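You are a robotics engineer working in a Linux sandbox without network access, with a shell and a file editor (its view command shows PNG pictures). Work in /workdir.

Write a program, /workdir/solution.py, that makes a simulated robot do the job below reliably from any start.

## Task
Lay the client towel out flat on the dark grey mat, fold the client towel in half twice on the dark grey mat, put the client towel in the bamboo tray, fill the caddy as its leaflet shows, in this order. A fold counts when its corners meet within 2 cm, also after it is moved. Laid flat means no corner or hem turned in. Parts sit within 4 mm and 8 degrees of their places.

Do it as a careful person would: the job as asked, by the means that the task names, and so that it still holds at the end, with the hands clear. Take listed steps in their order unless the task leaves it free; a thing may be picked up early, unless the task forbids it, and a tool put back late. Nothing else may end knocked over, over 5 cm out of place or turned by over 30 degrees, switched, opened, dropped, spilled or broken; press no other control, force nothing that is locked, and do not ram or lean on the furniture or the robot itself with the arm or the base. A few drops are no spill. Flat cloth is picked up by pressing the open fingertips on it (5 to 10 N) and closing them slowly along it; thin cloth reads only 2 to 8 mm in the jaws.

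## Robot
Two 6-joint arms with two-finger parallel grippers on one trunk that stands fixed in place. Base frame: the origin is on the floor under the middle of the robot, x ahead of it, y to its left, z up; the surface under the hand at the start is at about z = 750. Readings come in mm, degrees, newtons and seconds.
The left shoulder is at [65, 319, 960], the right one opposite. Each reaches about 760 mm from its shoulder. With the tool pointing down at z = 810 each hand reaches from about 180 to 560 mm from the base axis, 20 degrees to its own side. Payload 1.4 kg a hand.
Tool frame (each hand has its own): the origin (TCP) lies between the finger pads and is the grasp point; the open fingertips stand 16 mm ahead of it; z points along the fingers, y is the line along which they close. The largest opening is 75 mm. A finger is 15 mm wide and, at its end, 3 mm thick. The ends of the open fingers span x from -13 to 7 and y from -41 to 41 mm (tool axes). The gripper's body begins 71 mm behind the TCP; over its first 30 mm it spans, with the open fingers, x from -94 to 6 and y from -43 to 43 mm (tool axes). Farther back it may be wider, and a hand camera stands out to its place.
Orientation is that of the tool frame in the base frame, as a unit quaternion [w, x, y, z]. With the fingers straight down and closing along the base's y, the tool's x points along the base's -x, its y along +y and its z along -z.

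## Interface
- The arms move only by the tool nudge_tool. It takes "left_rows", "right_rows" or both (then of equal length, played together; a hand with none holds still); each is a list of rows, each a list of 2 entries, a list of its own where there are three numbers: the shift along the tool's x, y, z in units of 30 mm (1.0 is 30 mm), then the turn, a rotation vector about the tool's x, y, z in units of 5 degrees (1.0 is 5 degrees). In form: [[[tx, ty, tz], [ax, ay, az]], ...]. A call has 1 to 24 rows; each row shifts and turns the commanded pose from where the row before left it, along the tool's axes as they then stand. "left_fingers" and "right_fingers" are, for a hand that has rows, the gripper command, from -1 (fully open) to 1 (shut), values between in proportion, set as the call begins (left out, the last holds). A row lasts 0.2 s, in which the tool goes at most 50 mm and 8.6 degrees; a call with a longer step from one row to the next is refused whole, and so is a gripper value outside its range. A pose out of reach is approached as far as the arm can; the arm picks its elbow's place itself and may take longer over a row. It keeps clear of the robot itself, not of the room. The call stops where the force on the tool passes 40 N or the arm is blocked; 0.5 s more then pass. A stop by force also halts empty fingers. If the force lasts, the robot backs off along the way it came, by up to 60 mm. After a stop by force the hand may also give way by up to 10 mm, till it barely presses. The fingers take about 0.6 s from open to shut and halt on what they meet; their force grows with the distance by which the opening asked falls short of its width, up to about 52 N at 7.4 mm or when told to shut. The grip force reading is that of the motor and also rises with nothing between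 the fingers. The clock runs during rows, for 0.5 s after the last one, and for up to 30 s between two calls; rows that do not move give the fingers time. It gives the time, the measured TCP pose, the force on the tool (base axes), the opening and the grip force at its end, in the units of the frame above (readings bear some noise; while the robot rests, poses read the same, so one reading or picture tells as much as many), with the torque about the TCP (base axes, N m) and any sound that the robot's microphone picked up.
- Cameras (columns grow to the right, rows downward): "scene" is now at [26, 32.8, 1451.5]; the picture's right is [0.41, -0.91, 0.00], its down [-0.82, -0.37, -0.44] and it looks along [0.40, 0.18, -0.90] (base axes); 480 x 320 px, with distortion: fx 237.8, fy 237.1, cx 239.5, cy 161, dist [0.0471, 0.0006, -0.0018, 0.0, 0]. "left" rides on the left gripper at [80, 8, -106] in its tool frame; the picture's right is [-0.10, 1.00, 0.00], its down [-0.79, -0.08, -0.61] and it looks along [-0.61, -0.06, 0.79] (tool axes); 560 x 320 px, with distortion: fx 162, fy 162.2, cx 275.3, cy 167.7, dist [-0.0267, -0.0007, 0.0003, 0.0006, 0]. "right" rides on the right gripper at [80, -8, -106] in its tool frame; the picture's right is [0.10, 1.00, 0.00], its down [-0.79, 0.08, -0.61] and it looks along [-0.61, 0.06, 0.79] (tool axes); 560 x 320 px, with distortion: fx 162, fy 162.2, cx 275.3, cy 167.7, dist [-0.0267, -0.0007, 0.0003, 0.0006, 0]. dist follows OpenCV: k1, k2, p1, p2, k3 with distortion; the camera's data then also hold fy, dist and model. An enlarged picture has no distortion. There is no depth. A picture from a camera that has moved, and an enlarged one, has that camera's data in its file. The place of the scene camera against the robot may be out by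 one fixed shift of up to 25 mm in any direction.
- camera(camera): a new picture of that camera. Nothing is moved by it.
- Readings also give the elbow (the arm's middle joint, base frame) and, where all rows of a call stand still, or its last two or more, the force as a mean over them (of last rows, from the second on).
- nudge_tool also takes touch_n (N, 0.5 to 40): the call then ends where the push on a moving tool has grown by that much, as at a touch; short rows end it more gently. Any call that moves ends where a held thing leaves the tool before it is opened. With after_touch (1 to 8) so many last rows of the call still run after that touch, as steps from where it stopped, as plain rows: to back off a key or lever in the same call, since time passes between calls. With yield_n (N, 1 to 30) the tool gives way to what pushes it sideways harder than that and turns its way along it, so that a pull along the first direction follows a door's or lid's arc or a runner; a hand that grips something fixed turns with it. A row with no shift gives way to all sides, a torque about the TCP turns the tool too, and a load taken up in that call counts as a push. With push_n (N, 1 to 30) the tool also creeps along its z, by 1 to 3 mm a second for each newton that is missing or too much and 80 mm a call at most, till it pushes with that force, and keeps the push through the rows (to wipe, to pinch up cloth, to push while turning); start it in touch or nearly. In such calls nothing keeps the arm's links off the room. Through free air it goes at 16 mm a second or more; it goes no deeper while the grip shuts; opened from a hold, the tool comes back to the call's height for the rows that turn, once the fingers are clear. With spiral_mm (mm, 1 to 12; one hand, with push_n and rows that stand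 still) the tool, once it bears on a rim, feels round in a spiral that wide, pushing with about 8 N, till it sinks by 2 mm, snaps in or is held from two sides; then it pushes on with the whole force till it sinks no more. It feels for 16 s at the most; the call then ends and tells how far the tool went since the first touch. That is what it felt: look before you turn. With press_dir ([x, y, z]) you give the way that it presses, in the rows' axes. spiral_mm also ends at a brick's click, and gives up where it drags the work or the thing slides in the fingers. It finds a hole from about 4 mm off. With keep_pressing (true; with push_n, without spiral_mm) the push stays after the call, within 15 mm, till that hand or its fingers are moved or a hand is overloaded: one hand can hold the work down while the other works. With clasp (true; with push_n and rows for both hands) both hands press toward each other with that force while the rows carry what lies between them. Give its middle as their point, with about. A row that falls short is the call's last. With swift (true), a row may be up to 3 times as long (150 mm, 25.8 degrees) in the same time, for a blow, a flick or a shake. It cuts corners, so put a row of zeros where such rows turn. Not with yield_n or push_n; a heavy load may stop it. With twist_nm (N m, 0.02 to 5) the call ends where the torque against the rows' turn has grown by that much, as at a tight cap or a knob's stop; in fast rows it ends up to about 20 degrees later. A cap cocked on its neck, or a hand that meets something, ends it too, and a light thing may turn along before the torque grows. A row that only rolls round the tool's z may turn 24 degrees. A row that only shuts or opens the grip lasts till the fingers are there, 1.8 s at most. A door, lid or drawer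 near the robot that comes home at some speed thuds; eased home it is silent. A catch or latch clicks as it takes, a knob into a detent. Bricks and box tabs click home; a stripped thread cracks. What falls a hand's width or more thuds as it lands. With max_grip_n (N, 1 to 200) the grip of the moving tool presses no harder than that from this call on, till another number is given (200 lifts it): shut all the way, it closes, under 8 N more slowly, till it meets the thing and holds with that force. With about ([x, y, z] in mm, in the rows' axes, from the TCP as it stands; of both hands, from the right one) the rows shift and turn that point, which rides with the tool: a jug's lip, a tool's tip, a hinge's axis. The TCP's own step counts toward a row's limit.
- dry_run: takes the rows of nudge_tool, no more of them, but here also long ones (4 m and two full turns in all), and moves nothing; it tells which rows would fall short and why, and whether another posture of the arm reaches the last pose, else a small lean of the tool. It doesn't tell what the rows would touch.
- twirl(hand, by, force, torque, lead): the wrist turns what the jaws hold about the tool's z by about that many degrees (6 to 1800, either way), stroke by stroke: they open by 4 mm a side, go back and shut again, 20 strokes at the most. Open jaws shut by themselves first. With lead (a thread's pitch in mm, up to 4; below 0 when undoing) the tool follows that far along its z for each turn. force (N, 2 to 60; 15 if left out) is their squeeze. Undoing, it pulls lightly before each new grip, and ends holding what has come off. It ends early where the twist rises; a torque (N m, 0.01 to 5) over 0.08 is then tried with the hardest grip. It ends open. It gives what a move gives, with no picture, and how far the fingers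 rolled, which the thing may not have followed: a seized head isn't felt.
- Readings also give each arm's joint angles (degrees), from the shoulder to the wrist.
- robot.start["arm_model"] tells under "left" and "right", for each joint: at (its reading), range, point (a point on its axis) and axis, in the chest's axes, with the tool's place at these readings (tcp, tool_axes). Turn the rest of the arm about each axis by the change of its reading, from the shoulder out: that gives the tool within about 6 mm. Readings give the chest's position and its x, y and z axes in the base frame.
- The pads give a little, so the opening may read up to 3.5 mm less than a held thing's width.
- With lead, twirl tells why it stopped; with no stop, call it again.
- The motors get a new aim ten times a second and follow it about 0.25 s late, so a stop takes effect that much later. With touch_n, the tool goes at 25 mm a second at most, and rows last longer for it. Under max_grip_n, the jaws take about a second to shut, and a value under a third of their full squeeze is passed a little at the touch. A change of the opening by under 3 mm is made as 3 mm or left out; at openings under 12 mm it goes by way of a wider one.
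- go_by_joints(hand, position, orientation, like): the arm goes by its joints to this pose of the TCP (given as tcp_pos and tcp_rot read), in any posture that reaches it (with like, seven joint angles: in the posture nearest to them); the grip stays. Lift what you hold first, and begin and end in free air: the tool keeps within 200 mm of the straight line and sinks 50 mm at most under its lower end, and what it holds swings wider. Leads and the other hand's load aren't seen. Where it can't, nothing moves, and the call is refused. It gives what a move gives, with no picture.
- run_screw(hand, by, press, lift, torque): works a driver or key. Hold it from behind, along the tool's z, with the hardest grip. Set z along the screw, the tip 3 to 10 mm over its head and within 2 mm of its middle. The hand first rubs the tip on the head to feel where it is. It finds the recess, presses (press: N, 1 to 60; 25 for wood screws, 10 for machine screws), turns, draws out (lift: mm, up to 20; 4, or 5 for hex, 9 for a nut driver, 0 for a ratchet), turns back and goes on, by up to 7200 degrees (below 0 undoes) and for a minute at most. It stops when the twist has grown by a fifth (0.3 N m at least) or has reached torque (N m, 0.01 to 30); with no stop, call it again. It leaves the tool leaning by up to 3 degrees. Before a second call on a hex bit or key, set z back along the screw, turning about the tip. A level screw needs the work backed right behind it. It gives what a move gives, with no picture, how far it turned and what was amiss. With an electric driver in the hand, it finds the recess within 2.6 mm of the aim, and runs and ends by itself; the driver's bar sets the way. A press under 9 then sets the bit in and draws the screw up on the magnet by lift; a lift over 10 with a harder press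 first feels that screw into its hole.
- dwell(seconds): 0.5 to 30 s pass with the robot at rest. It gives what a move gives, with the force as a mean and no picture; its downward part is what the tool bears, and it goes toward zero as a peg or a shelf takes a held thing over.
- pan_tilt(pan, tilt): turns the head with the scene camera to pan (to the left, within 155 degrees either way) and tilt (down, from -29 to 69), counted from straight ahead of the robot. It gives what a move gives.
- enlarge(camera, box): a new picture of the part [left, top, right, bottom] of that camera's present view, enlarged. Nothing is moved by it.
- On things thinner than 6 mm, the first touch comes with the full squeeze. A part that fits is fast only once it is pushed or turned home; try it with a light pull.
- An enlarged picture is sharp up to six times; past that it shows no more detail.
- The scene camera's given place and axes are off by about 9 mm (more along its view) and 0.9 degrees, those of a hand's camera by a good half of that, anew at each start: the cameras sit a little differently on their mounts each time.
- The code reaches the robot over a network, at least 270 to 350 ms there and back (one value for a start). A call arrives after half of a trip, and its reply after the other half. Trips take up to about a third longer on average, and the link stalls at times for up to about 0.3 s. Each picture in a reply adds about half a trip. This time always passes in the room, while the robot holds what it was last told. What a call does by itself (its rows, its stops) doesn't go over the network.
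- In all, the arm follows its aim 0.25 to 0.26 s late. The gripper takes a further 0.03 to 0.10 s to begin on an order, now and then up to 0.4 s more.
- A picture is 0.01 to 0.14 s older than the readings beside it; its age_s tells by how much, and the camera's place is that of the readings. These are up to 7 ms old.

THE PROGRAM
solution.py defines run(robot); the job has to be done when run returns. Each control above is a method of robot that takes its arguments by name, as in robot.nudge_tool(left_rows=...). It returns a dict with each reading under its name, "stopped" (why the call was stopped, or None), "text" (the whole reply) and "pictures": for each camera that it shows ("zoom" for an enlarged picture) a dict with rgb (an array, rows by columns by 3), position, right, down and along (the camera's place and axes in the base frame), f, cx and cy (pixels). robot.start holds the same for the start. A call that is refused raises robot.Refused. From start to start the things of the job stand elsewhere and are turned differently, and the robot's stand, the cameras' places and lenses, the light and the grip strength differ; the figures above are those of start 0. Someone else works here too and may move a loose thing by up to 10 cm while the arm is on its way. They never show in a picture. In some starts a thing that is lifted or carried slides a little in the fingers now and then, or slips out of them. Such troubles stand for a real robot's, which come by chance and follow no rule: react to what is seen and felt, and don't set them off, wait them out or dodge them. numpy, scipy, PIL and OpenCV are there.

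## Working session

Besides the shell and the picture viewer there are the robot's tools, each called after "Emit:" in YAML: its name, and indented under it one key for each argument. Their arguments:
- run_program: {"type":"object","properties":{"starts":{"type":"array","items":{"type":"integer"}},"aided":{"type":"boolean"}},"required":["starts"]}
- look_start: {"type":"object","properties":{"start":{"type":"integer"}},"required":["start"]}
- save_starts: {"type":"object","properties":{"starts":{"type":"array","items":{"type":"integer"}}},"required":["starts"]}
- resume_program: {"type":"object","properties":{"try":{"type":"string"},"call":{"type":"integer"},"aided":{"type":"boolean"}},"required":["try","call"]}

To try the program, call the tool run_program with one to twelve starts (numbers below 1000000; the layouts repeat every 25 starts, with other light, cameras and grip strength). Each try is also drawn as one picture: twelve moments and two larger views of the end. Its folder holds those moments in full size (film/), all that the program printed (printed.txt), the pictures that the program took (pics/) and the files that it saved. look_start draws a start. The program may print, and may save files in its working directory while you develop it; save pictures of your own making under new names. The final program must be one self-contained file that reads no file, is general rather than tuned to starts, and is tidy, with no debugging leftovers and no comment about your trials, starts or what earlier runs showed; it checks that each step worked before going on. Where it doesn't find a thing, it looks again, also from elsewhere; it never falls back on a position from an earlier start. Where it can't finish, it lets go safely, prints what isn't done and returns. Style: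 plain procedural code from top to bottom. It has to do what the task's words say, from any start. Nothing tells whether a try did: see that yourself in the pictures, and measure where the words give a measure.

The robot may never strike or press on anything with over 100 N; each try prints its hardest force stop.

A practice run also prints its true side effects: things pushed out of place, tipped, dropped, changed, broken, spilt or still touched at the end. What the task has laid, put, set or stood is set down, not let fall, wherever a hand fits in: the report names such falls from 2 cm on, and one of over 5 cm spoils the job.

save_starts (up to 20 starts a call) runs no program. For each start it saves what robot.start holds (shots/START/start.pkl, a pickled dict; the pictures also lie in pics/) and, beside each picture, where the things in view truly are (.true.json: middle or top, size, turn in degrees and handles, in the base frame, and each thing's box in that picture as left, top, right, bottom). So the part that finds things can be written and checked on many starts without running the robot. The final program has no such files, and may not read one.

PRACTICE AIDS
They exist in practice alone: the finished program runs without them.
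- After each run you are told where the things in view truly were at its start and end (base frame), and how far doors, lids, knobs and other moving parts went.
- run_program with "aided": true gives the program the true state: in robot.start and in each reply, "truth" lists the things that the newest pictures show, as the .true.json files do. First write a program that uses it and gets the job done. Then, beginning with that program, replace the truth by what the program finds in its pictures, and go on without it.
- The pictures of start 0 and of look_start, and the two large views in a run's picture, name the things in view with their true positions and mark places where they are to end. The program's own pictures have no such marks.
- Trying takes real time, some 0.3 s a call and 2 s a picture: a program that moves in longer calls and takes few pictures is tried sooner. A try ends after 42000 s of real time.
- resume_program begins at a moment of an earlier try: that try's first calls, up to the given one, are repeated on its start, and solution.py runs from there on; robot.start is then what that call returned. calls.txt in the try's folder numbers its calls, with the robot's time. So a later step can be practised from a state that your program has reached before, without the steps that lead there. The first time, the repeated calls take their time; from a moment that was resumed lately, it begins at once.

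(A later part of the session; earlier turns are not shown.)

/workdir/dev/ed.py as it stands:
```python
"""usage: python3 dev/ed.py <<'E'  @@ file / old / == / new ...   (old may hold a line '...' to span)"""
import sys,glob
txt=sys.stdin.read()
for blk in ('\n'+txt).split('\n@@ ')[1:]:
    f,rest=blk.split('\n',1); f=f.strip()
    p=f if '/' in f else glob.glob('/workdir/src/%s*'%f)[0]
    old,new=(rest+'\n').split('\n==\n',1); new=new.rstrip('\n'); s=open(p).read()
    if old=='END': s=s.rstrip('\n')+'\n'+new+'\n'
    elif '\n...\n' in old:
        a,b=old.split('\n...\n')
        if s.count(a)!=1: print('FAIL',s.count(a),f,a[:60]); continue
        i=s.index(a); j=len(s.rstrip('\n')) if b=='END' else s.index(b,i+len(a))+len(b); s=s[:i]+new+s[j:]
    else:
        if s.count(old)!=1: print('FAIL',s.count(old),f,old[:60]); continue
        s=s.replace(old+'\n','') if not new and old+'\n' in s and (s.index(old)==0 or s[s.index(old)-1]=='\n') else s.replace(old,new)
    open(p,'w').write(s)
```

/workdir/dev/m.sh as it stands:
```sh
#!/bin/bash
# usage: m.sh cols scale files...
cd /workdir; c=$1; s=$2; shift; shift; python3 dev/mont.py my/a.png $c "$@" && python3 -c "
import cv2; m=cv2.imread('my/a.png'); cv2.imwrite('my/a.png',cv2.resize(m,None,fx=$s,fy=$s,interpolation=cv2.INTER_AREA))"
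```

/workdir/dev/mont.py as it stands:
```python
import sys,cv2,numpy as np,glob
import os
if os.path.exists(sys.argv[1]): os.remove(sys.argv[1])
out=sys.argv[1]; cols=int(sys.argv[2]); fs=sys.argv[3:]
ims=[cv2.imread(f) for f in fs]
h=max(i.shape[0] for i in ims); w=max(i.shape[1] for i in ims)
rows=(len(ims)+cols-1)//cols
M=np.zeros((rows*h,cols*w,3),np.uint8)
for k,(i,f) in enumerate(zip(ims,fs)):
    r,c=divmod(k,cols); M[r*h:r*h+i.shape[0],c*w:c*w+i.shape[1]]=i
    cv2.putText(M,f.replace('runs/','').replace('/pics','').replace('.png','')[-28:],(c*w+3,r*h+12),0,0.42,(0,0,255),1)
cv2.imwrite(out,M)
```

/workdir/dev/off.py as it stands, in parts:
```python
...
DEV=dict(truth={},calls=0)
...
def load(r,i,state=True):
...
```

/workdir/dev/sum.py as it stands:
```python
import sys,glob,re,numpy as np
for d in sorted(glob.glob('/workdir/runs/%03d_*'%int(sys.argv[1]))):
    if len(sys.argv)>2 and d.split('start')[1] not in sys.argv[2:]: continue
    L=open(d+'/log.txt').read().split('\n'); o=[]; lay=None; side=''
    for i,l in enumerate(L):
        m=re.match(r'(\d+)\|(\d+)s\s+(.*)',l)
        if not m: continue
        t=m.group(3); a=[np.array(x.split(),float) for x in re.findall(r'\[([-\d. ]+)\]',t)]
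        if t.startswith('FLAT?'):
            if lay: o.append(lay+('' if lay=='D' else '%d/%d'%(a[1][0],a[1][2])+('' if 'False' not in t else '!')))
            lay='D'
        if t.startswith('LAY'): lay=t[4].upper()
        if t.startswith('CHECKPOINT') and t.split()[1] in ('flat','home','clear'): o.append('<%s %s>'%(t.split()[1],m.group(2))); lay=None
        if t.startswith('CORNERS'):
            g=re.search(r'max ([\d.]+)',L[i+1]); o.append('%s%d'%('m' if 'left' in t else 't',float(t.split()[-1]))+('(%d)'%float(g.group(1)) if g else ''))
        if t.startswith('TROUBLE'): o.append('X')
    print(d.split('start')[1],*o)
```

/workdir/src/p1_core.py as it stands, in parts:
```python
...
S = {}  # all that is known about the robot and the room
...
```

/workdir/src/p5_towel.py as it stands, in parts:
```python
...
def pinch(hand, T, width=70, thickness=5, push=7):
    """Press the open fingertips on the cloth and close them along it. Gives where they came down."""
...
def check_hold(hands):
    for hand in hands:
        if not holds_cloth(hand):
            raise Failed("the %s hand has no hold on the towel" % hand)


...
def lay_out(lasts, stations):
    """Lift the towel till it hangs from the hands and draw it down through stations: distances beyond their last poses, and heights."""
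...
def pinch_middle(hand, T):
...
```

Emit:
run_program:
  starts: [180,182,187,188,189,190,192,193,194,195,196,198]
  aided: true

```text
start 180: the program ran to its end; ended at 1705 s after 901 calls; force stops 0; side effects: none; picture: runs/085_start180/film.png
truly, at the start (base frame, mm): client towel middle [281.0, 161.0, 780.0], its own corners [[181.0, 144.0, 753.0], [311.0, 174.0, 753.0], [417.0, 168.0, 753.0], [174.0, 161.0, 792.0]], 18% lying open; dark grey mat top [380.0, 250.0, 750.0], turned -90.0 degrees; bamboo tray top [340.0, -19.0, 754.0], turned -80.0 degrees; manicure caddy middle [464.0, 684.0, 770.0], turned 7.0 degrees; base coat bottle middle [264.0, 700.0, 797.0], turned -6.0 degrees; cherry polish bottle middle [479.0, 529.0, 797.0], turned -80.0 degrees; top coat bottle middle [207.0, 574.0, 797.0], turned -41.0 degrees; nail prep bottle middle [428.0, 533.0, 797.0], turned -52.0 degrees; small oil bottle middle [353.0, 568.0, 797.0], turned -30.0 degrees; hand cream tube middle [200.0, 675.0, 800.0], turned 124.0 degrees; nail dusting brush middle [263.0, 515.0, 796.0], turned -93.0 degrees; bamboo tray middle [340.0, -19.0, 760.0], turned -80.0 degrees; caddy board middle [338.0, 603.0, 754.0], turned -94.0 degrees
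truly, at the end (base frame, mm): client towel middle [361.0, 6.0, 766.0], its own corners [[431.0, 94.0, 775.0], [436.0, 92.0, 757.0], [436.0, 100.0, 763.0], [437.0, 99.0, 768.0]], 26% lying open; dark grey mat top [380.0, 250.0, 750.0], turned -90.0 degrees; bamboo tray top [335.0, -18.0, 754.0], turned -79.0 degrees; manicure caddy middle [465.0, 684.0, 770.0], turned 7.0 degrees; base coat bottle middle [392.0, 699.0, 803.0], turned -16.0 degrees; cherry polish bottle middle [440.0, 705.0, 803.0], turned -79.0 degrees; top coat bottle middle [484.0, 712.0, 803.0], turned -151.0 degrees; nail prep bottle middle [529.0, 717.0, 803.0], turned -1.0 degrees; small oil bottle middle [417.0, 654.0, 803.0], turned -40.0 degrees; hand cream tube middle [467.0, 661.0, 806.0], turned 94.0 degrees; nail dusting brush middle [517.0, 667.0, 802.0], turned -44.0 degrees; caddy board middle [338.0, 603.0, 754.0], turned -94.0 degrees; bamboo tray middle [335.0, -18.0, 760.0], turned -79.0 degrees
The job is done.

start 182: the program ran to its end; ended at 2602 s after 1204 calls; force stops 0; side effects: towel tray was pushed out of place; picture: runs/085_start182/film.png
truly, at the start (base frame, mm): client towel middle [303.0, 175.0, 779.0], its own corners [[186.0, 153.0, 753.0], [329.0, 190.0, 753.0], [443.0, 201.0, 753.0], [196.0, 166.0, 789.0]], 19% lying open; dark grey mat top [380.0, 250.0, 750.0], turned -90.0 degrees; bamboo tray top [349.0, -90.0, 754.0], turned -85.0 degrees; manicure caddy middle [488.0, 588.0, 770.0], turned -97.0 degrees; base coat bottle middle [385.0, 559.0, 797.0], turned 157.0 degrees; cherry polish bottle middle [313.0, 498.0, 797.0], turned 143.0 degrees; top coat bottle middle [311.0, 659.0, 797.0], turned -167.0 degrees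; nail prep bottle middle [299.0, 568.0, 797.0], turned 167.0 degrees; small oil bottle middle [228.0, 609.0, 797.0], turned -3.0 degrees; hand cream tube middle [379.0, 512.0, 800.0], turned 168.0 degrees; nail dusting brush middle [385.0, 728.0, 765.0], turned -1.0 degrees; bamboo tray middle [349.0, -90.0, 760.0], turned -85.0 degrees; caddy board middle [383.0, 586.0, 754.0], turned -96.0 degrees
truly, at the end (base frame, mm): client towel middle [400.0, 228.0, 753.0], its own corners [[541.0, 425.0, 753.0], [554.0, 43.0, 756.0], [259.0, 28.0, 753.0], [258.0, 425.0, 758.0]], 98% lying open; dark grey mat top [380.0, 250.0, 750.0], turned -90.0 degrees; manicure caddy middle [488.0, 588.0, 770.0], turned -97.0 degrees; base coat bottle middle [385.0, 559.0, 797.0], turned 157.0 degrees; cherry polish bottle middle [313.0, 498.0, 797.0], turned 143.0 degrees; top coat bottle middle [311.0, 659.0, 797.0], turned -167.0 degrees; nail prep bottle middle [299.0, 568.0, 797.0], turned 167.0 degrees; small oil bottle middle [228.0, 609.0, 797.0], turned -3.0 degrees; hand cream tube middle [379.0, 512.0, 800.0], turned 168.0 degrees; nail dusting brush middle [385.0, 728.0, 765.0], turned -1.0 degrees; bamboo tray middle [379.0, -230.0, 760.0], turned -4.0 degrees; caddy board middle [383.0, 586.0, 754.0], turned -96.0 degrees
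Trouble: the towel's top layer could not be pinched
Trouble: the towel's corners are 134 mm apart
Trouble: the fold came out crooked

start 187: the program ran to its end; ended at 2243 s after 1108 calls; force stops 0; side effects: none; picture: runs/085_start187/film.png
truly, at the start (base frame, mm): client towel middle [362.0, 184.0, 778.0], its own corners [[267.0, 137.0, 753.0], [385.0, 210.0, 753.0], [495.0, 238.0, 753.0], [261.0, 160.0, 783.0]], 18% lying open; dark grey mat top [380.0, 250.0, 750.0], turned -90.0 degrees; bamboo tray top [372.0, -99.0, 754.0], turned -91.0 degrees; manicure caddy middle [467.0, 580.0, 770.0], turned -93.0 degrees; base coat bottle middle [236.0, 630.0, 797.0], turned -107.0 degrees; cherry polish bottle middle [374.0, 545.0, 797.0], turned 40.0 degrees; top coat bottle middle [338.0, 752.0, 764.0], turned -3.0 degrees; nail prep bottle middle [325.0, 620.0, 797.0], turned 134.0 degrees; small oil bottle middle [235.0, 497.0, 797.0], turned 18.0 degrees; hand cream tube middle [229.0, 578.0, 800.0], turned 125.0 degrees; nail dusting brush middle [295.0, 536.0, 796.0], turned -101.0 degrees; bamboo tray middle [372.0, -99.0, 760.0], turned -91.0 degrees; caddy board middle [367.0, 585.0, 754.0], turned -93.0 degrees
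truly, at the end (base frame, mm): client towel middle [402.0, -81.0, 766.0], its own corners [[493.0, -3.0, 762.0], [493.0, -4.0, 768.0], [484.0, -5.0, 775.0], [493.0, -9.0, 757.0]], 26% lying open; dark grey mat top [380.0, 250.0, 750.0], turned -90.0 degrees; bamboo tray top [373.0, -101.0, 754.0], turned -90.0 degrees; manicure caddy middle [467.0, 580.0, 770.0], turned -93.0 degrees; base coat bottle middle [495.0, 647.0, 803.0], turned -148.0 degrees; cherry polish bottle middle [491.0, 601.0, 803.0], turned 60.0 degrees; top coat bottle middle [490.0, 556.0, 803.0], turned -44.0 degrees; nail prep bottle middle [486.0, 510.0, 803.0], turned 144.0 degrees; small oil bottle middle [447.0, 632.0, 803.0], turned -1.0 degrees; hand cream tube middle [442.0, 582.0, 806.0], turned 126.0 degrees; nail dusting brush middle [440.0, 530.0, 802.0], turned -140.0 degrees; bamboo tray middle [373.0, -101.0, 760.0], turned -90.0 degrees; caddy board middle [367.0, 585.0, 754.0], turned -93.0 degrees
Trouble: the towel's corners are 66 mm apart
The job is done.

start 188: the program ran to its end; ended at 2155 s after 1091 calls; force stops 0; side effects: none; picture: runs/085_start188/film.png
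truly, at the start (base frame, mm): client towel middle [329.0, 176.0, 779.0], its own corners [[227.0, 159.0, 753.0], [357.0, 186.0, 753.0], [467.0, 171.0, 753.0], [226.0, 172.0, 792.0]], 18% lying open; dark grey mat top [380.0, 250.0, 750.0], turned -90.0 degrees; bamboo tray top [365.0, -53.0, 754.0], turned -79.0 degrees; manicure caddy middle [439.0, 519.0, 770.0], turned -1.0 degrees; base coat bottle middle [339.0, 772.0, 789.0], turned -161.0 degrees; cherry polish bottle middle [208.0, 588.0, 797.0], turned -89.0 degrees; top coat bottle middle [410.0, 627.0, 797.0], turned -39.0 degrees; nail prep bottle middle [556.0, 617.0, 780.0], turned -20.0 degrees; small oil bottle middle [280.0, 756.0, 764.0], turned -1.0 degrees; hand cream tube middle [281.0, 438.0, 763.0], turned -174.0 degrees; nail dusting brush middle [319.0, 635.0, 796.0], turned 148.0 degrees; bamboo tray middle [365.0, -53.0, 760.0], turned -79.0 degrees; caddy board middle [355.0, 600.0, 754.0], turned -90.0 degrees
truly, at the end (base frame, mm): client towel middle [379.0, -39.0, 766.0], its own corners [[449.0, 57.0, 762.0], [454.0, 53.0, 767.0], [443.0, 50.0, 779.0], [451.0, 49.0, 757.0]], 27% lying open; dark grey mat top [380.0, 250.0, 750.0], turned -90.0 degrees; bamboo tray top [371.0, -50.0, 754.0], turned -77.0 degrees; manicure caddy middle [439.0, 519.0, 770.0], turned -1.0 degrees; base coat bottle middle [370.0, 543.0, 803.0], turned 180.0 degrees; cherry polish bottle middle [417.0, 544.0, 803.0], turned -130.0 degrees; top coat bottle middle [464.0, 544.0, 803.0], turned -59.0 degrees; nail prep bottle middle [509.0, 541.0, 803.0], turned 51.0 degrees; small oil bottle middle [390.0, 496.0, 803.0], turned -57.0 degrees; hand cream tube middle [439.0, 494.0, 806.0], turned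 -74.0 degrees; nail dusting brush middle [489.0, 495.0, 802.0], turned 118.0 degrees; caddy board middle [355.0, 600.0, 754.0], turned -90.0 degrees; bamboo tray middle [371.0, -50.0, 760.0], turned -77.0 degrees
Trouble: the towel's corners are 19 mm apart
Trouble: the gripper's body would meet the table
Trouble: the gripper's body would meet the table
The job is done.

start 189: the program ran to its end; ended at 1643 s after 878 calls; force stops 0; side effects: none; picture: runs/085_start189/film.png
truly, at the start (base frame, mm): client towel middle [292.0, 234.0, 778.0], its own corners [[223.0, 158.0, 753.0], [306.0, 264.0, 753.0], [402.0, 325.0, 753.0], [206.0, 173.0, 775.0]], 18% lying open; dark grey mat top [380.0, 300.0, 750.0], turned -90.0 degrees; bamboo tray top [384.0, -39.0, 754.0], turned -118.0 degrees; manicure caddy middle [455.0, 650.0, 770.0], turned -90.0 degrees; base coat bottle middle [224.0, 488.0, 764.0], turned 0.0 degrees; cherry polish bottle middle [287.0, 572.0, 797.0], turned 179.0 degrees; top coat bottle middle [225.0, 688.0, 797.0], turned 82.0 degrees; nail prep bottle middle [347.0, 562.0, 797.0], turned -108.0 degrees; small oil bottle middle [363.0, 645.0, 797.0], turned 28.0 degrees; hand cream tube middle [220.0, 637.0, 800.0], turned -129.0 degrees; nail dusting brush middle [290.0, 625.0, 796.0], turned -48.0 degrees; bamboo tray middle [384.0, -39.0, 760.0], turned -118.0 degrees; caddy board middle [355.0, 650.0, 754.0], turned -90.0 degrees
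truly, at the end (base frame, mm): client towel middle [418.0, -40.0, 766.0], its own corners [[531.0, -25.0, 775.0], [529.0, -29.0, 757.0], [532.0, -22.0, 762.0], [536.0, -26.0, 769.0]], 26% lying open; dark grey mat top [380.0, 300.0, 750.0], turned -90.0 degrees; bamboo tray top [385.0, -40.0, 754.0], turned -116.0 degrees; manicure caddy middle [455.0, 650.0, 770.0], turned -90.0 degrees; base coat bottle middle [478.0, 718.0, 803.0], turned 164.0 degrees; cherry polish bottle middle [478.0, 673.0, 803.0], turned -170.0 degrees; top coat bottle middle [479.0, 627.0, 803.0], turned 62.0 degrees; nail prep bottle middle [479.0, 581.0, 803.0], turned -78.0 degrees; small oil bottle middle [431.0, 701.0, 803.0], turned 59.0 degrees; hand cream tube middle [432.0, 649.0, 806.0], turned -139.0 degrees; nail dusting brush middle [431.0, 601.0, 802.0], turned -88.0 degrees; caddy board middle [355.0, 650.0, 754.0], turned -90.0 degrees; bamboo tray middle [385.0, -40.0, 760.0], turned -116.0 degrees
Trouble: the towel's top layer could not be pinched
The job is done.

start 190: the program ran to its end; ended at 1287 s after 708 calls; force stops 0; side effects: none; picture: runs/085_start190/film.png
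truly, at the start (base frame, mm): client towel middle [313.0, 223.0, 778.0], its own corners [[240.0, 147.0, 753.0], [326.0, 251.0, 753.0], [430.0, 317.0, 753.0], [229.0, 158.0, 783.0]], 19% lying open; bamboo tray top [392.0, -67.0, 754.0], turned -117.0 degrees; manicure caddy middle [459.0, 583.0, 770.0], turned -81.0 degrees; base coat bottle middle [212.0, 706.0, 797.0], turned -126.0 degrees; cherry polish bottle middle [353.0, 546.0, 797.0], turned -92.0 degrees; top coat bottle middle [297.0, 691.0, 797.0], turned 91.0 degrees; nail prep bottle middle [357.0, 678.0, 797.0], turned -92.0 degrees; small oil bottle middle [204.0, 549.0, 797.0], turned 54.0 degrees; hand cream tube middle [293.0, 624.0, 800.0], turned -178.0 degrees; nail dusting brush middle [355.0, 612.0, 796.0], turned -92.0 degrees; bamboo tray middle [392.0, -67.0, 760.0], turned -117.0 degrees; caddy board middle [365.0, 611.0, 754.0], turned -92.0 degrees
truly, at the end (base frame, mm): client towel middle [425.0, -66.0, 766.0], its own corners [[532.0, -36.0, 776.0], [537.0, -38.0, 757.0], [541.0, -30.0, 762.0], [542.0, -35.0, 768.0]], 27% lying open; dark grey mat top [380.0, 250.0, 750.0], turned -90.0 degrees; bamboo tray top [397.0, -72.0, 754.0], turned -115.0 degrees; manicure caddy middle [459.0, 584.0, 770.0], turned -81.0 degrees; base coat bottle middle [472.0, 656.0, 803.0], turned -156.0 degrees; cherry polish bottle middle [480.0, 610.0, 803.0], turned -62.0 degrees; top coat bottle middle [486.0, 565.0, 803.0], turned 102.0 degrees; nail prep bottle middle [493.0, 520.0, 803.0], turned -61.0 degrees; small oil bottle middle [427.0, 629.0, 803.0], turned 63.0 degrees; hand cream tube middle [436.0, 580.0, 806.0], turned -159.0 degrees; nail dusting brush middle [443.0, 530.0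, 802.0], turned -111.0 degrees; bamboo tray middle [397.0, -72.0, 760.0], turned -115.0 degrees; caddy board middle [365.0, 611.0, 754.0], turned -92.0 degrees
Trouble: an arm cannot follow its way
The job is done.

start 192: the program ran to its end; ended at 2567 s after 1313 calls; force stops 0; side effects: none; picture: runs/085_start192/film.png
truly, at the start (base frame, mm): client towel middle [327.0, 131.0, 778.0], its own corners [[224.0, 110.0, 753.0], [354.0, 141.0, 753.0], [470.0, 123.0, 753.0], [219.0, 128.0, 789.0]], 19% lying open; dark grey mat top [380.0, 250.0, 750.0], turned -90.0 degrees; bamboo tray top [374.0, -67.0, 754.0], turned -67.0 degrees; manicure caddy middle [428.0, 552.0, 770.0], turned 90.0 degrees; base coat bottle middle [334.0, 585.0, 797.0], turned 132.0 degrees; cherry polish bottle middle [570.0, 556.0, 764.0], turned -89.0 degrees; top coat bottle middle [578.0, 636.0, 764.0], turned -93.0 degrees; nail prep bottle middle [200.0, 621.0, 797.0], turned -100.0 degrees; small oil bottle middle [336.0, 515.0, 797.0], turned -139.0 degrees; hand cream tube middle [316.0, 767.0, 763.0], turned -5.0 degrees; nail dusting brush middle [332.0, 683.0, 796.0], turned -88.0 degrees; bamboo tray middle [374.0, -67.0, 760.0], turned -67.0 degrees; caddy board middle [355.0, 600.0, 754.0], turned -90.0 degrees
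truly, at the end (base frame, mm): client towel middle [381.0, -43.0, 766.0], its own corners [[438.0, 59.0, 757.0], [434.0, 51.0, 778.0], [442.0, 60.0, 771.0], [437.0, 65.0, 763.0]], 26% lying open; dark grey mat top [380.0, 250.0, 750.0], turned -90.0 degrees; bamboo tray top [368.0, -67.0, 754.0], turned -65.0 degrees; manicure caddy middle [429.0, 552.0, 770.0], turned 90.0 degrees; base coat bottle middle [405.0, 483.0, 803.0], turned 111.0 degrees; cherry polish bottle middle [404.0, 530.0, 803.0], turned 76.0 degrees; top coat bottle middle [404.0, 576.0, 803.0], turned 78.0 degrees; nail prep bottle middle [404.0, 621.0, 803.0], turned -110.0 degrees; small oil bottle middle [452.0, 503.0, 803.0], turned -109.0 degrees; hand cream tube middle [452.0, 552.0, 806.0], turned 67.0 degrees; nail dusting brush middle [453.0, 603.0, 802.0], turned -129.0 degrees; bamboo tray middle [368.0, -67.0, 760.0], turned -65.0 degrees; caddy board middle [355.0, 600.0, 754.0], turned -90.0 degrees
Trouble: the towel's corners are 20 mm apart
Trouble: the hand cream has slipped out of the fingers
Trouble: the hand cream did not go into its hole
The job is done.

start 193: the program ran to its end; ended at 1667 s after 877 calls; force stops 0; side effects: none; picture: runs/085_start193/film.png
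truly, at the start (base frame, mm): client towel middle [289.0, 141.0, 777.0], its own corners [[200.0, 86.0, 753.0], [307.0, 163.0, 753.0], [435.0, 183.0, 753.0], [191.0, 101.0, 775.0]], 18% lying open; dark grey mat top [380.0, 250.0, 750.0], turned -90.0 degrees; bamboo tray top [360.0, -52.0, 754.0], turned -104.0 degrees; manicure caddy middle [474.0, 600.0, 770.0], turned 123.0 degrees; base coat bottle middle [301.0, 656.0, 797.0], turned -130.0 degrees; cherry polish bottle middle [210.0, 536.0, 797.0], turned -76.0 degrees; top coat bottle middle [302.0, 765.0, 764.0], turned -3.0 degrees; nail prep bottle middle [334.0, 555.0, 797.0], turned -60.0 degrees; small oil bottle middle [240.0, 612.0, 797.0], turned 113.0 degrees; hand cream tube middle [284.0, 444.0, 763.0], turned 172.0 degrees; nail dusting brush middle [266.0, 558.0, 796.0], turned 9.0 degrees; bamboo tray middle [360.0, -52.0, 760.0], turned -104.0 degrees; caddy board middle [355.0, 600.0, 754.0], turned -90.0 degrees
truly, at the end (base frame, mm): client towel middle [399.0, -45.0, 766.0], its own corners [[500.0, 3.0, 774.0], [503.0, -11.0, 757.0], [505.0, -3.0, 762.0], [505.0, -3.0, 768.0]], 26% lying open; dark grey mat top [380.0, 250.0, 750.0], turned -90.0 degrees; bamboo tray top [360.0, -55.0, 754.0], turned -104.0 degrees; manicure caddy middle [474.0, 600.0, 770.0], turned 123.0 degrees; base coat bottle middle [491.0, 530.0, 803.0], turned -161.0 degrees; cherry polish bottle middle [466.0, 569.0, 803.0], turned -86.0 degrees; top coat bottle middle [441.0, 607.0, 803.0], turned 57.0 degrees; nail prep bottle middle [415.0, 646.0, 803.0], turned -19.0 degrees; small oil bottle middle [522.0, 573.0, 803.0], turned 90.0 degrees; hand cream tube middle [495.0, 613.0, 806.0], turned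 86.0 degrees; nail dusting brush middle [467.0, 655.0, 802.0], turned -11.0 degrees; caddy board middle [355.0, 600.0, 754.0], turned -90.0 degrees; bamboo tray middle [360.0, -55.0, 760.0], turned -104.0 degrees
Trouble: a move was stopped: stopped in row 5 (left hand): the held thing left the tool; the commanded pose is now the measured one
The job is done.

start 194: the program ran to its end; ended at 2209 s after 1116 calls; force stops 0; side effects: none; picture: runs/085_start194/film.png
truly, at the start (base frame, mm): client towel middle [301.0, 191.0, 779.0], its own corners [[218.0, 129.0, 753.0], [320.0, 217.0, 753.0], [421.0, 263.0, 753.0], [203.0, 151.0, 786.0]], 18% lying open; dark grey mat top [380.0, 250.0, 750.0], turned -90.0 degrees; bamboo tray top [317.0, -33.0, 754.0], turned -87.0 degrees; manicure caddy middle [462.0, 565.0, 770.0], turned -92.0 degrees; base coat bottle middle [235.0, 579.0, 797.0], turned 126.0 degrees; cherry polish bottle middle [332.0, 500.0, 797.0], turned 130.0 degrees; top coat bottle middle [463.0, 762.0, 764.0], turned -179.0 degrees; nail prep bottle middle [321.0, 690.0, 797.0], turned 47.0 degrees; small oil bottle middle [210.0, 632.0, 797.0], turned -153.0 degrees; hand cream tube middle [360.0, 575.0, 800.0], turned 8.0 degrees; nail dusting brush middle [220.0, 511.0, 796.0], turned -141.0 degrees; bamboo tray middle [317.0, -33.0, 760.0], turned -87.0 degrees; caddy board middle [366.0, 600.0, 754.0], turned -88.0 degrees
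truly, at the end (base frame, mm): client towel middle [346.0, -15.0, 766.0], its own corners [[435.0, 62.0, 770.0], [432.0, 69.0, 763.0], [432.0, 64.0, 757.0], [430.0, 60.0, 777.0]], 26% lying open; dark grey mat top [380.0, 250.0, 750.0], turned -90.0 degrees; bamboo tray top [317.0, -33.0, 754.0], turned -86.0 degrees; manicure caddy middle [463.0, 565.0, 770.0], turned -92.0 degrees; base coat bottle middle [489.0, 634.0, 803.0], turned 107.0 degrees; cherry polish bottle middle [487.0, 587.0, 803.0], turned 149.0 degrees; top coat bottle middle [485.0, 542.0, 803.0], turned 109.0 degrees; nail prep bottle middle [484.0, 497.0, 803.0], turned 47.0 degrees; small oil bottle middle [440.0, 616.0, 803.0], turned -164.0 degrees; hand cream tube middle [438.0, 565.0, 806.0], turned 29.0 degrees; nail dusting brush middle [438.0, 517.0, 802.0], turned 139.0 degrees; bamboo tray middle [317.0, -33.0, 760.0], turned -86.0 degrees; caddy board middle [366.0, 600.0, 754.0], turned -88.0 degrees
The job is done.

start 195: the program ran to its end; ended at 2609 s after 1166 calls; force stops 0; side effects: none; picture: runs/085_start195/film.png
truly, at the start (base frame, mm): client towel middle [380.0, 177.0, 778.0], its own corners [[292.0, 121.0, 753.0], [401.0, 203.0, 753.0], [511.0, 242.0, 753.0], [286.0, 131.0, 779.0]], 19% lying open; dark grey mat top [380.0, 250.0, 750.0], turned -90.0 degrees; bamboo tray top [347.0, -139.0, 754.0], turned -96.0 degrees; manicure caddy middle [477.0, 604.0, 770.0], turned -96.0 degrees; base coat bottle middle [240.0, 645.0, 797.0], turned -85.0 degrees; cherry polish bottle middle [379.0, 538.0, 797.0], turned 89.0 degrees; top coat bottle middle [379.0, 666.0, 797.0], turned 25.0 degrees; nail prep bottle middle [328.0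, 703.0, 797.0], turned 94.0 degrees; small oil bottle middle [265.0, 553.0, 797.0], turned 9.0 degrees; hand cream tube middle [255.0, 696.0, 800.0], turned 39.0 degrees; nail dusting brush middle [311.0, 605.0, 796.0], turned 144.0 degrees; bamboo tray middle [347.0, -139.0, 760.0], turned -96.0 degrees; caddy board middle [377.0, 614.0, 754.0], turned -96.0 degrees
truly, at the end (base frame, mm): client towel middle [385.0, -125.0, 766.0], its own corners [[479.0, -63.0, 762.0], [479.0, -67.0, 768.0], [481.0, -69.0, 794.0], [478.0, -74.0, 757.0]], 26% lying open; dark grey mat top [380.0, 250.0, 750.0], turned -90.0 degrees; bamboo tray top [346.0, -139.0, 754.0], turned -93.0 degrees; manicure caddy middle [477.0, 604.0, 770.0], turned -96.0 degrees; base coat bottle middle [240.0, 645.0, 797.0], turned -85.0 degrees; cherry polish bottle middle [379.0, 538.0, 797.0], turned 89.0 degrees; top coat bottle middle [379.0, 666.0, 797.0], turned 25.0 degrees; nail prep bottle middle [328.0, 703.0, 797.0], turned 94.0 degrees; small oil bottle middle [265.0, 553.0, 797.0], turned 9.0 degrees; hand cream tube middle [255.0, 696.0, 800.0], turned 39.0 degrees; nail dusting brush middle [311.0, 605.0, 796.0], turned 144.0 degrees; bamboo tray middle [346.0, -139.0, 760.0], turned -93.0 degrees; caddy board middle [377.0, 614.0, 754.0], turned -96.0 degrees
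Trouble: a move was stopped: stopped in row 4 (left hand): the held thing left the tool; the commanded pose is now the measured one
Trouble: the towel's corners are 25 mm apart

start 196: the program ran to its end; ended at 2602 s after 1201 calls; force stops 0; side effects: towel tray was pushed out of place; client towel is still touched; picture: runs/085_start196/film.png
truly, at the start (base frame, mm): client towel middle [329.0, 136.0, 778.0], its own corners [[228.0, 109.0, 753.0], [348.0, 151.0, 753.0], [470.0, 159.0, 753.0], [217.0, 133.0, 787.0]], 17% lying open; dark grey mat top [380.0, 250.0, 750.0], turned -90.0 degrees; bamboo tray top [370.0, -60.0, 754.0], turned -108.0 degrees; manicure caddy middle [507.0, 594.0, 770.0], turned -96.0 degrees; base coat bottle middle [310.0, 764.0, 764.0], turned -177.0 degrees; cherry polish bottle middle [363.0, 667.0, 797.0], turned 65.0 degrees; top coat bottle middle [311.0, 587.0, 797.0], turned 29.0 degrees; nail prep bottle middle [259.0, 508.0, 797.0], turned 95.0 degrees; small oil bottle middle [211.0, 507.0, 797.0], turned 24.0 degrees; hand cream tube middle [233.0, 656.0, 800.0], turned 45.0 degrees; nail dusting brush middle [199.0, 572.0, 796.0], turned -110.0 degrees; bamboo tray middle [370.0, -60.0, 760.0], turned -108.0 degrees; caddy board middle [355.0, 600.0, 754.0], turned -90.0 degrees
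truly, at the end (base frame, mm): client towel middle [343.0, -184.0, 781.0], its own corners [[272.0, -97.0, 764.0], [276.0, -95.0, 769.0], [266.0, -179.0, 834.0], [280.0, -96.0, 757.0]], 24% lying open; dark grey mat top [380.0, 250.0, 750.0], turned -90.0 degrees; bamboo tray top [364.0, -215.0, 754.0], turned -4.0 degrees; manicure caddy middle [507.0, 594.0, 770.0], turned -96.0 degrees; base coat bottle middle [310.0, 764.0, 764.0], turned -177.0 degrees; cherry polish bottle middle [363.0, 667.0, 797.0], turned 65.0 degrees; top coat bottle middle [311.0, 587.0, 797.0], turned 29.0 degrees; nail prep bottle middle [259.0, 508.0, 797.0], turned 95.0 degrees; small oil bottle middle [211.0, 507.0, 797.0], turned 24.0 degrees; hand cream tube middle [233.0, 656.0, 800.0], turned 45.0 degrees; nail dusting brush middle [199.0, 572.0, 796.0], turned -110.0 degrees; bamboo tray middle [364.0, -215.0, 760.0], turned -4.0 degrees; caddy board middle [355.0, 600.0, 754.0], turned -90.0 degrees
Trouble: an arm cannot follow its way
Trouble: the towel's corners are 19 mm apart

start 198: the program ran to its end; ended at 1102 s after 488 calls; force stops 0; side effects: client towel is still touched; picture: runs/085_start198/film.png
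truly, at the start (base frame, mm): client towel middle [359.0, 190.0, 778.0], its own corners [[267.0, 140.0, 753.0], [380.0, 215.0, 753.0], [505.0, 236.0, 753.0], [258.0, 163.0, 779.0]], 20% lying open; dark grey mat top [380.0, 250.0, 750.0], turned -90.0 degrees; bamboo tray top [393.0, -78.0, 754.0], turned -76.0 degrees; manicure caddy middle [475.0, 649.0, 770.0], turned -68.0 degrees; base coat bottle middle [195.0, 683.0, 797.0], turned -110.0 degrees; cherry polish bottle middle [332.0, 583.0, 797.0], turned 133.0 degrees; top coat bottle middle [281.0, 637.0, 797.0], turned -89.0 degrees; nail prep bottle middle [218.0, 604.0, 797.0], turned -74.0 degrees; small oil bottle middle [342.0, 674.0, 797.0], turned 118.0 degrees; hand cream tube middle [252.0, 554.0, 800.0], turned 67.0 degrees; nail dusting brush middle [268.0, 745.0, 765.0], turned -177.0 degrees; bamboo tray middle [393.0, -78.0, 760.0], turned -76.0 degrees; caddy board middle [350.0, 605.0, 754.0], turned -89.0 degrees
truly, at the end (base frame, mm): client towel middle [81.0, 630.0, 753.0], its own corners [[57.0, 628.0, 520.0], [153.0, 605.0, 752.0], [58.0, 590.0, 969.0], [81.0, 645.0, 606.0]], 11% lying open; dark grey mat top [380.0, 250.0, 750.0], turned -90.0 degrees; bamboo tray top [393.0, -79.0, 754.0], turned -75.0 degrees; manicure caddy middle [475.0, 649.0, 770.0], turned -68.0 degrees; base coat bottle middle [195.0, 683.0, 797.0], turned -110.0 degrees; cherry polish bottle middle [332.0, 583.0, 797.0], turned 133.0 degrees; top coat bottle middle [281.0, 637.0, 797.0], turned -89.0 degrees; nail prep bottle middle [218.0, 604.0, 797.0], turned -74.0 degrees; small oil bottle middle [342.0, 674.0, 797.0], turned 118.0 degrees; hand cream tube middle [252.0, 554.0, 800.0], turned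 67.0 degrees; nail dusting brush middle [268.0, 745.0, 765.0], turned -177.0 degrees; bamboo tray middle [393.0, -79.0, 760.0], turned -75.0 degrees; caddy board middle [350.0, 605.0, 754.0], turned -89.0 degrees
Trouble: the right hand has no hold on the towel
Trouble: the towel is not in sight
Trouble: the towel is not in sight
Trouble: the towel is not in sight
Trouble: the towel is not in sight
Trouble: the towel is not in sight
Trouble: the towel is not folded in the tray
Giving up: the towel is not folded in the tray and the caddy is not filled.
```

```bash
cd /workdir; python3 dev/sum.py 85 | sed 's/<clear [0-9]*> //'; grep -h "MIDDLE\|GAPS fold1" runs/085*/log.txt | sed 's/^[0-9|s]* //; s/MIDDLE \(.\)[a-z]* \([0-9]*\)[.0-9]* \([0-9]*\).*/\1\2\/\3/; s/GAPS fold1 \[[^]]*\] \(\[[^]]*\]\) \(\[[^]]*\]\).*/L\1 R\2;/; s/\.//g; s/  */ /g' | tr '\n' ' ' | tr ';' '\n'
```

```text
180 D C231/250 H259/277! H278/273 C232/251! H255/276 H283/297 <flat 896> m12(13) t21(23) t6(9) <home 1175>
182 D C195/242! H263/286! C219/232! H245/261 C166/220! H257/296 D C218/239! H289/283 <flat 1239> m17(21) X m18(22) m14(17) t19(22) t15(16) t21(18) t21(18) t134(20) X D C278/279 <flat 2136> X D C234/244 H297/282 <flat 2592>
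187 D C250/212 H280/295 <flat 506> m66(12) X D C266/294 H289/223 C250/203! H281/290 <flat 1276> m12(15) t20(23) t8(11) <home 1648>
188 D C177/288! H292/282 <flat 576> m18(20) m18(16) m19(17) X D C267/276! H291/294 <flat 1162> m14(18) t10(11) <home 1415> X X
189 D C255/281 H295/296 <flat 598> m21(23) m17(19) m15(14) t17(18) X t17(17) t14(15) t7(7) <home 1161>
190 D X C155/283! C239/246 H290/283 <flat 585> m14(15) t22(24) t7(12) <home 854>
192 D C214/286 H293/261 H291/282 <flat 582> m16(23) m18(16) m20(17) X D C250/238 H293/295 <flat 1182> m22(25) m20(23) m11(15) t19(22) t9(14) <home 1561> X X
193 D C248/236! H285/295 <flat 612> m13(14) t21(23) t25(30) t10(13) <home 970> X
194 D C181/275! D C187/86! D C253/251! H244/293 H289/223 C254/199 H280/292 <flat 1260> m19(22) m14(15) t17(22) t7(9) <home 1576>
195 D C252/201 X H121/199 D C228/286 H235/274 C256/255 H258/252 C221/212 H246/256 D C223/223! H272/279 H292/284 <flat 1668> m26(25) m25(24) X D C274/259! H292/284 <flat 2237> m19(21) m15(13) t20(22) t43(16) t11(11) <home 2595>
196 D C222/292! C190/290! H295/289 <flat 575> m24(29) m15(16) X D C241/89! D C276/270 H251/292 C246/248 H285/270! H283/292 <flat 1718> m18(20) m19(18) m19(17) X D C254/227 H298/297 <flat 2308> m10(12) t19(20) t44(18)
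198 D C200/238 H238/283 H259/279 X C251/279! D C208/223! H226/269 X X X X X X
L[-8 5] R[-9 4]
 L[-10 -3] R[-9 -1]
 L[-13 18] R[-46 19]
 L[-7 1] R[-5 3]
 L[-7 1] R[-2 2]
 L[-9 -7] R[-10 -3]
 L[-8 2] R[-4 1]
 L[-8 -2] R[-5 1]
 L[-6 2] R[-6 2]
 L[-9 -4] R[-12 -3]
 L[-7 -2] R[-11 0]
 L[-8 2] R[-3 2]
 L[-6 -6] R[-10 -1]
 L[-8 -8] R[-10 -6]
 L[-11 -5] R[-5 -2]
 L[-12 -4] R[-11 -5]
 L[-5 -2] R[-12 1]
 L[-8 -0] R[-6 3]
 
```

```bash
cd /workdir && python3 dev/ed.py <<'E'
@@ p5
        pinch(hand, first, 60)
        check_hold([hand])
    lay_out({hand: last for hand, (_, last) in plans.items()}, [(-202
==
        pinch_middle(hand, first)
    lay_out({hand: last for hand, (_, last) in plans.items()}, [(-202
E
awk -F'|' '$1>395' runs/085_start198/log.txt | grep "SEEN\|LAY\|TROUBLE\|pinch\|TOWEL\|SHORT\|STOP" | cut -c1-190 | sed 's/  */ /g' | head -24; d=runs/085_start198; dev/m.sh 3 1 $(ls $d/s_*.png | tail -3) $(ls $d/film/* | tail -3); for s in 190 196; do grep -B16 "cannot follow" runs/085_start$s/log.txt | grep -v locate | cut -c1-200 | sed -n '1,6p;14,17p'; done
```

```text
396|903s pinch left [431.4 386.4 766. ] [-94.9 0. 0. ] [-0.9 0.3 6.2] [-1.6 -0.2 4.8] shut [5.8 1.1 5.7] w 5.2
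399|912s TOWEL sheet [[200, 28, 852], [199, 423, 845], [222, 413, 1046], [202, 55, 1022]] open 0.16 top 1067.0 sides [395. 25. 358. 27.]
422|957s TOWEL state [[307, 27, 753], [298, 425, 755], [534, 420, 753], [476, 47, 753]] open 0.83 top 771.0 sides [397. 236. 377. 171.]
422|957s SEEN 0.88 [([307, 27], 92), ([532, 41], 97), ([568, 431], 84), ([298, 425], 98)]
422|957s LAY corners True
432|981s pinch right [519.1 47.4 763.1] [89.9 0.1 35. ] [0.2 3.7 7.5] [-0.6 3.9 4.2] shut [0.2 9.9 4.4] w 7.2
442|1006s pinch left [553.2 417.7 766. ] [-97. 0. 0.] [-2. 0.2 5.9] [-2.7 0.8 2.5] shut [-10.1 4.5 2.6] w 13.6
445|1013s TOWEL sheet [[559, 10, 867], [565, 403, 828], [570, 401, 1049], [573, 39, 1033]] open 0.12 top 1069.0 sides [393. 5. 362. 32.]
468|1067s TROUBLE the towel is not in sight
469|1067s TROUBLE the towel is not in sight
470|1067s TROUBLE the towel is not in sight
471|1067s TROUBLE the towel is not in sight
472|1067s TROUBLE the towel is not in sight
487|1099s TROUBLE the towel is not folded in the tray
143|286s pinch right [328.6 -26.8 766. ] [71.6  0.   0. ] [-0.9 -1.3  2. ] [-1.3 -1.7  0.6] shut [-1.4 -1.5  0.7] w 5.1
151|308s pinch left [479.8 276.8 766. ] [19.8  0.   0. ] [ 2.4 -0.8  1.9] [ 2.2 -1.   0.6] shut [ 2.2 -0.6  0.9] w 2.7
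154|318s TOWEL sheet [[583, 68, 1047], [574, 426, 1062], [535, 407, 773], [562, 81, 918]] open 0.19 top 1081.0 sides [358.  43. 327.  25.]
158|328s SHORT ["left hand out of reach, approached as far as the arm can: row 1 (row 1: the arm would meet the robot's body; short by 3.0 mm and 0.0 degrees)"]
159|329s SHORT ["left hand out of reach, approached as far as the arm can: row 1 (row 1: the arm would meet the robot's body; short by 7.0 mm and 0.0 degrees)"]
160|330s SHORT ["left hand out of reach, approached as far as the arm can: row 1 (row 1: the arm would meet the robot's body; short by 5.0 mm and 0.0 degrees)"]
168|338s SHORT ["left hand out of reach, approached as far as the arm can: row 1 (row 1: the arm would meet the robot's body; short by 6.0 mm and 0.0 degrees)"]
169|339s SHORT ["left hand out of reach, approached as far as the arm can: row 1 (row 1: the arm would meet the robot's body; short by 5.0 mm and 0.0 degrees)"]
169|339s TROUBLE an arm cannot follow its way
369|775s FRAME 2 [336.9 314.4] [161.7 206.6] -6.94 0.27
370|775s GAPS fold2 [282. 415.] [-12.  -3.] [-1. 16.] [-2. -9.] z [ 4.  8. 15. 22.] max 16.0
371|778s CHECKPOINT fold2 wall 1774
378|791s SHORT ["right hand out of reach, approached as far as the arm can: row 1 (row 1: the arm would meet the robot's body; short by 4.0 mm and 0.0 degrees)"]
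379|792s SHORT ["right hand out of reach, approached as far as the arm can: row 1 (row 1: the arm would meet the robot's body; short by 6.0 mm and 0.0 degrees)"]
380|793s SHORT ["right hand out of reach, approached as far as the arm can: row 1 (row 1: the arm would meet the robot's body; short by 5.0 mm and 0.0 degrees)"]
388|802s SHORT ["right hand out of reach, approached as far as the arm can: row 1 (row 1: the arm would meet the robot's body; short by 5.0 mm and 0.0 degrees)"]
389|803s SHORT ["right hand out of reach, approached as far as the arm can: row 1 (row 1: the arm would meet the robot's body; short by 6.0 mm and 0.0 degrees)"]
389|803s TROUBLE an arm cannot follow its way
```

View /workdir/my/a.png

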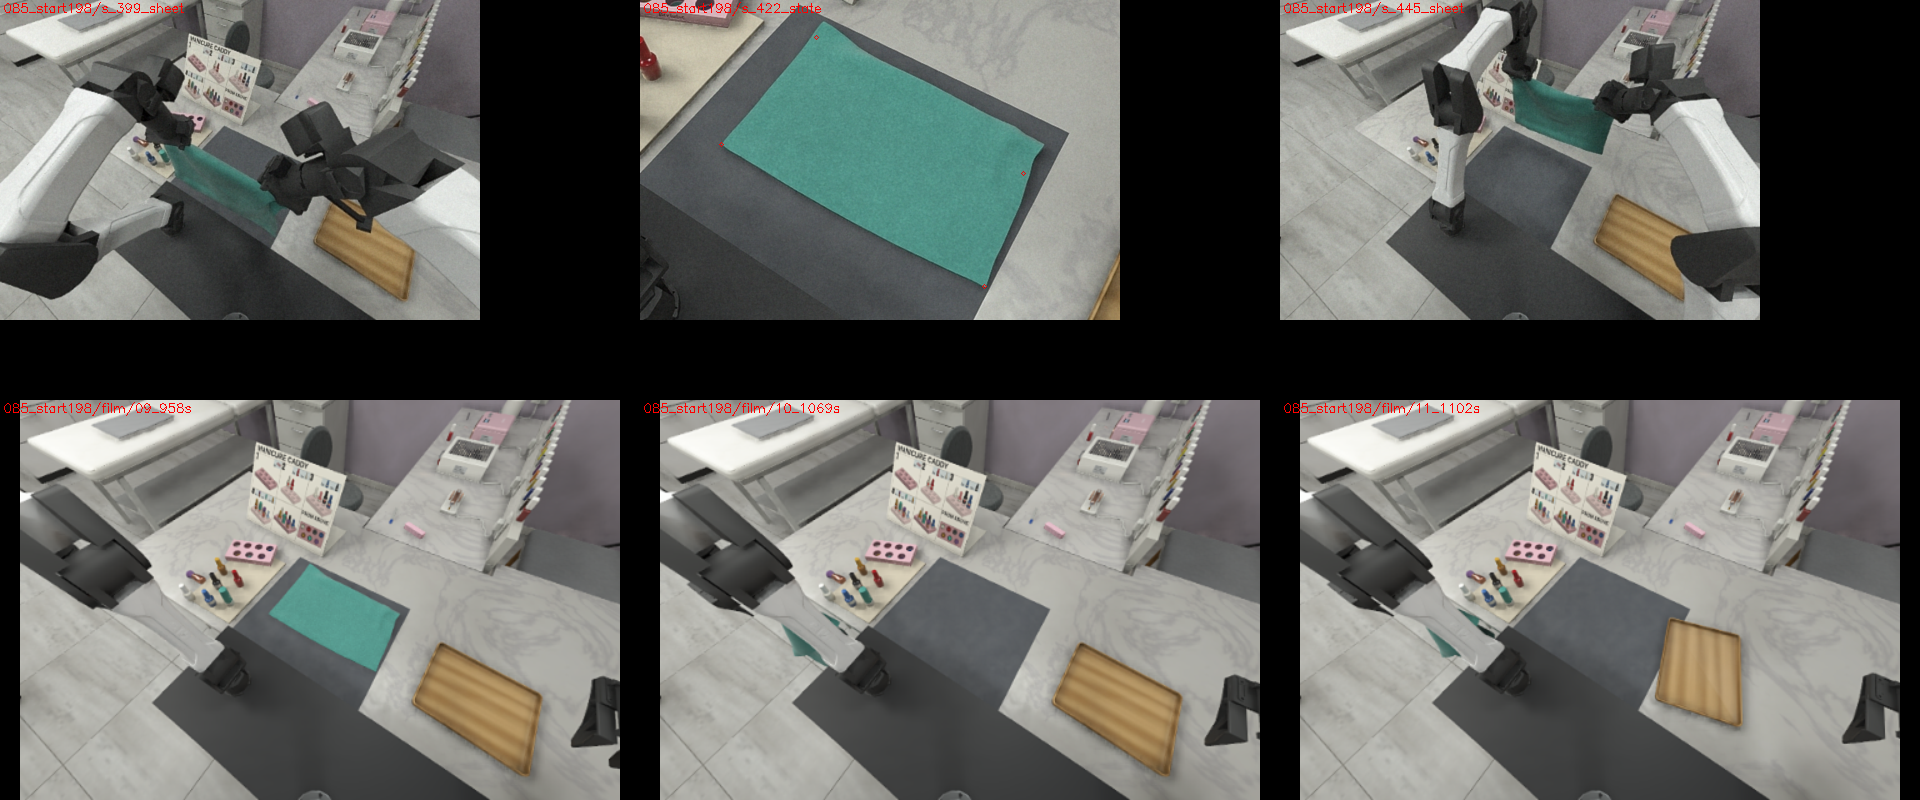

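```bash
cd /workdir && sed -n 444,470p runs/085_start198/calls.txt | cut -c1-200; cat > my/q.py <<'E'
exec(open('dev/off.py').read())
for i in (445,468):
    v=load('85_198',i); r=S['reply']; print(i,{k:r[k] for k in r if k.startswith('left') and 'joint' not in k})
print(DEV['truth']['client towel'])
E
python3 my/q.py; ls runs/085_start198/pics | tail -22 | grep png | tr '\n' ' '
```

```text
444 1013.2 s nudge_tool
445 1013.6 s camera
446 1019.6 s nudge_tool
447 1021.9 s nudge_tool
448 1023.2 s nudge_tool
449 1024.7 s nudge_tool
450 1026.5 s nudge_tool
451 1028.0 s nudge_tool
452 1034.2 s nudge_tool
453 1036.0 s nudge_tool
454 1037.7 s nudge_tool
455 1039.3 s nudge_tool
456 1040.8 s nudge_tool
457 1042.5 s nudge_tool
458 1044.2 s nudge_tool
459 1045.9 s nudge_tool
460 1047.6 s nudge_tool
461 1049.1 s nudge_tool
462 1050.3 s go_by_joints
463 1055.0 s nudge_tool
464 1056.5 s nudge_tool
465 1057.6 s go_by_joints
466 1063.3 s nudge_tool
467 1066.9 s nudge_tool
468 1067.2 s camera
469 1067.9 s camera
470 1068.5 s camera
445 {'left_tcp_pos': [553.3, 408.8, 1056.9], 'left_tcp_rot': [0.107, 0.662, 0.724, 0.16], 'left_ft_force': [-6.8, -1.1, -5.0], 'left_mean force': [-6.94, -0.65, -4.05], 'left_moment': [0.01, 0.07, -0.04], 'left_width': 7.6, 'left_grasp_force': 54.8, 'left_elbow': [244.1, 320.8, 1165.9]}
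468 {'left_tcp_pos': [65.5, 596.4, 980.3], 'left_tcp_rot': [0.02, 0.708, -0.706, 0.015], 'left_ft_force': [0.2, -4.1, -3.3], 'left_moment': [0.02, 0.02, -0.05], 'left_width': 69.6, 'left_grasp_force': 0.1, 'left_elbow': [61.9, 399.9, 1212.0]}
{'name': 'client towel', 'centre': [60.0, 668.0, 762.0], 'corners': [[84.0, 586.0, 742.0], [141.0, 671.0, 617.0], [-45.0, 751.0, 674.0], [-53.0, 731.0, 699.0]], 'top_z': 984.0, 'own_corners': [[-8.0, 742.0, 547.0], [84.0, 586.0, 742.0], [53.0, 598.0, 963.0], [99.0, 703.0, 616.0]], 'lies_open': 0.12}
481_left.png 491_scene.png 514_scene.png 515_scene.png 516_scene.png 517_scene.png 518_scene.png 520_right.png 521_zoom.png 532_right.png 533_zoom.png 
```

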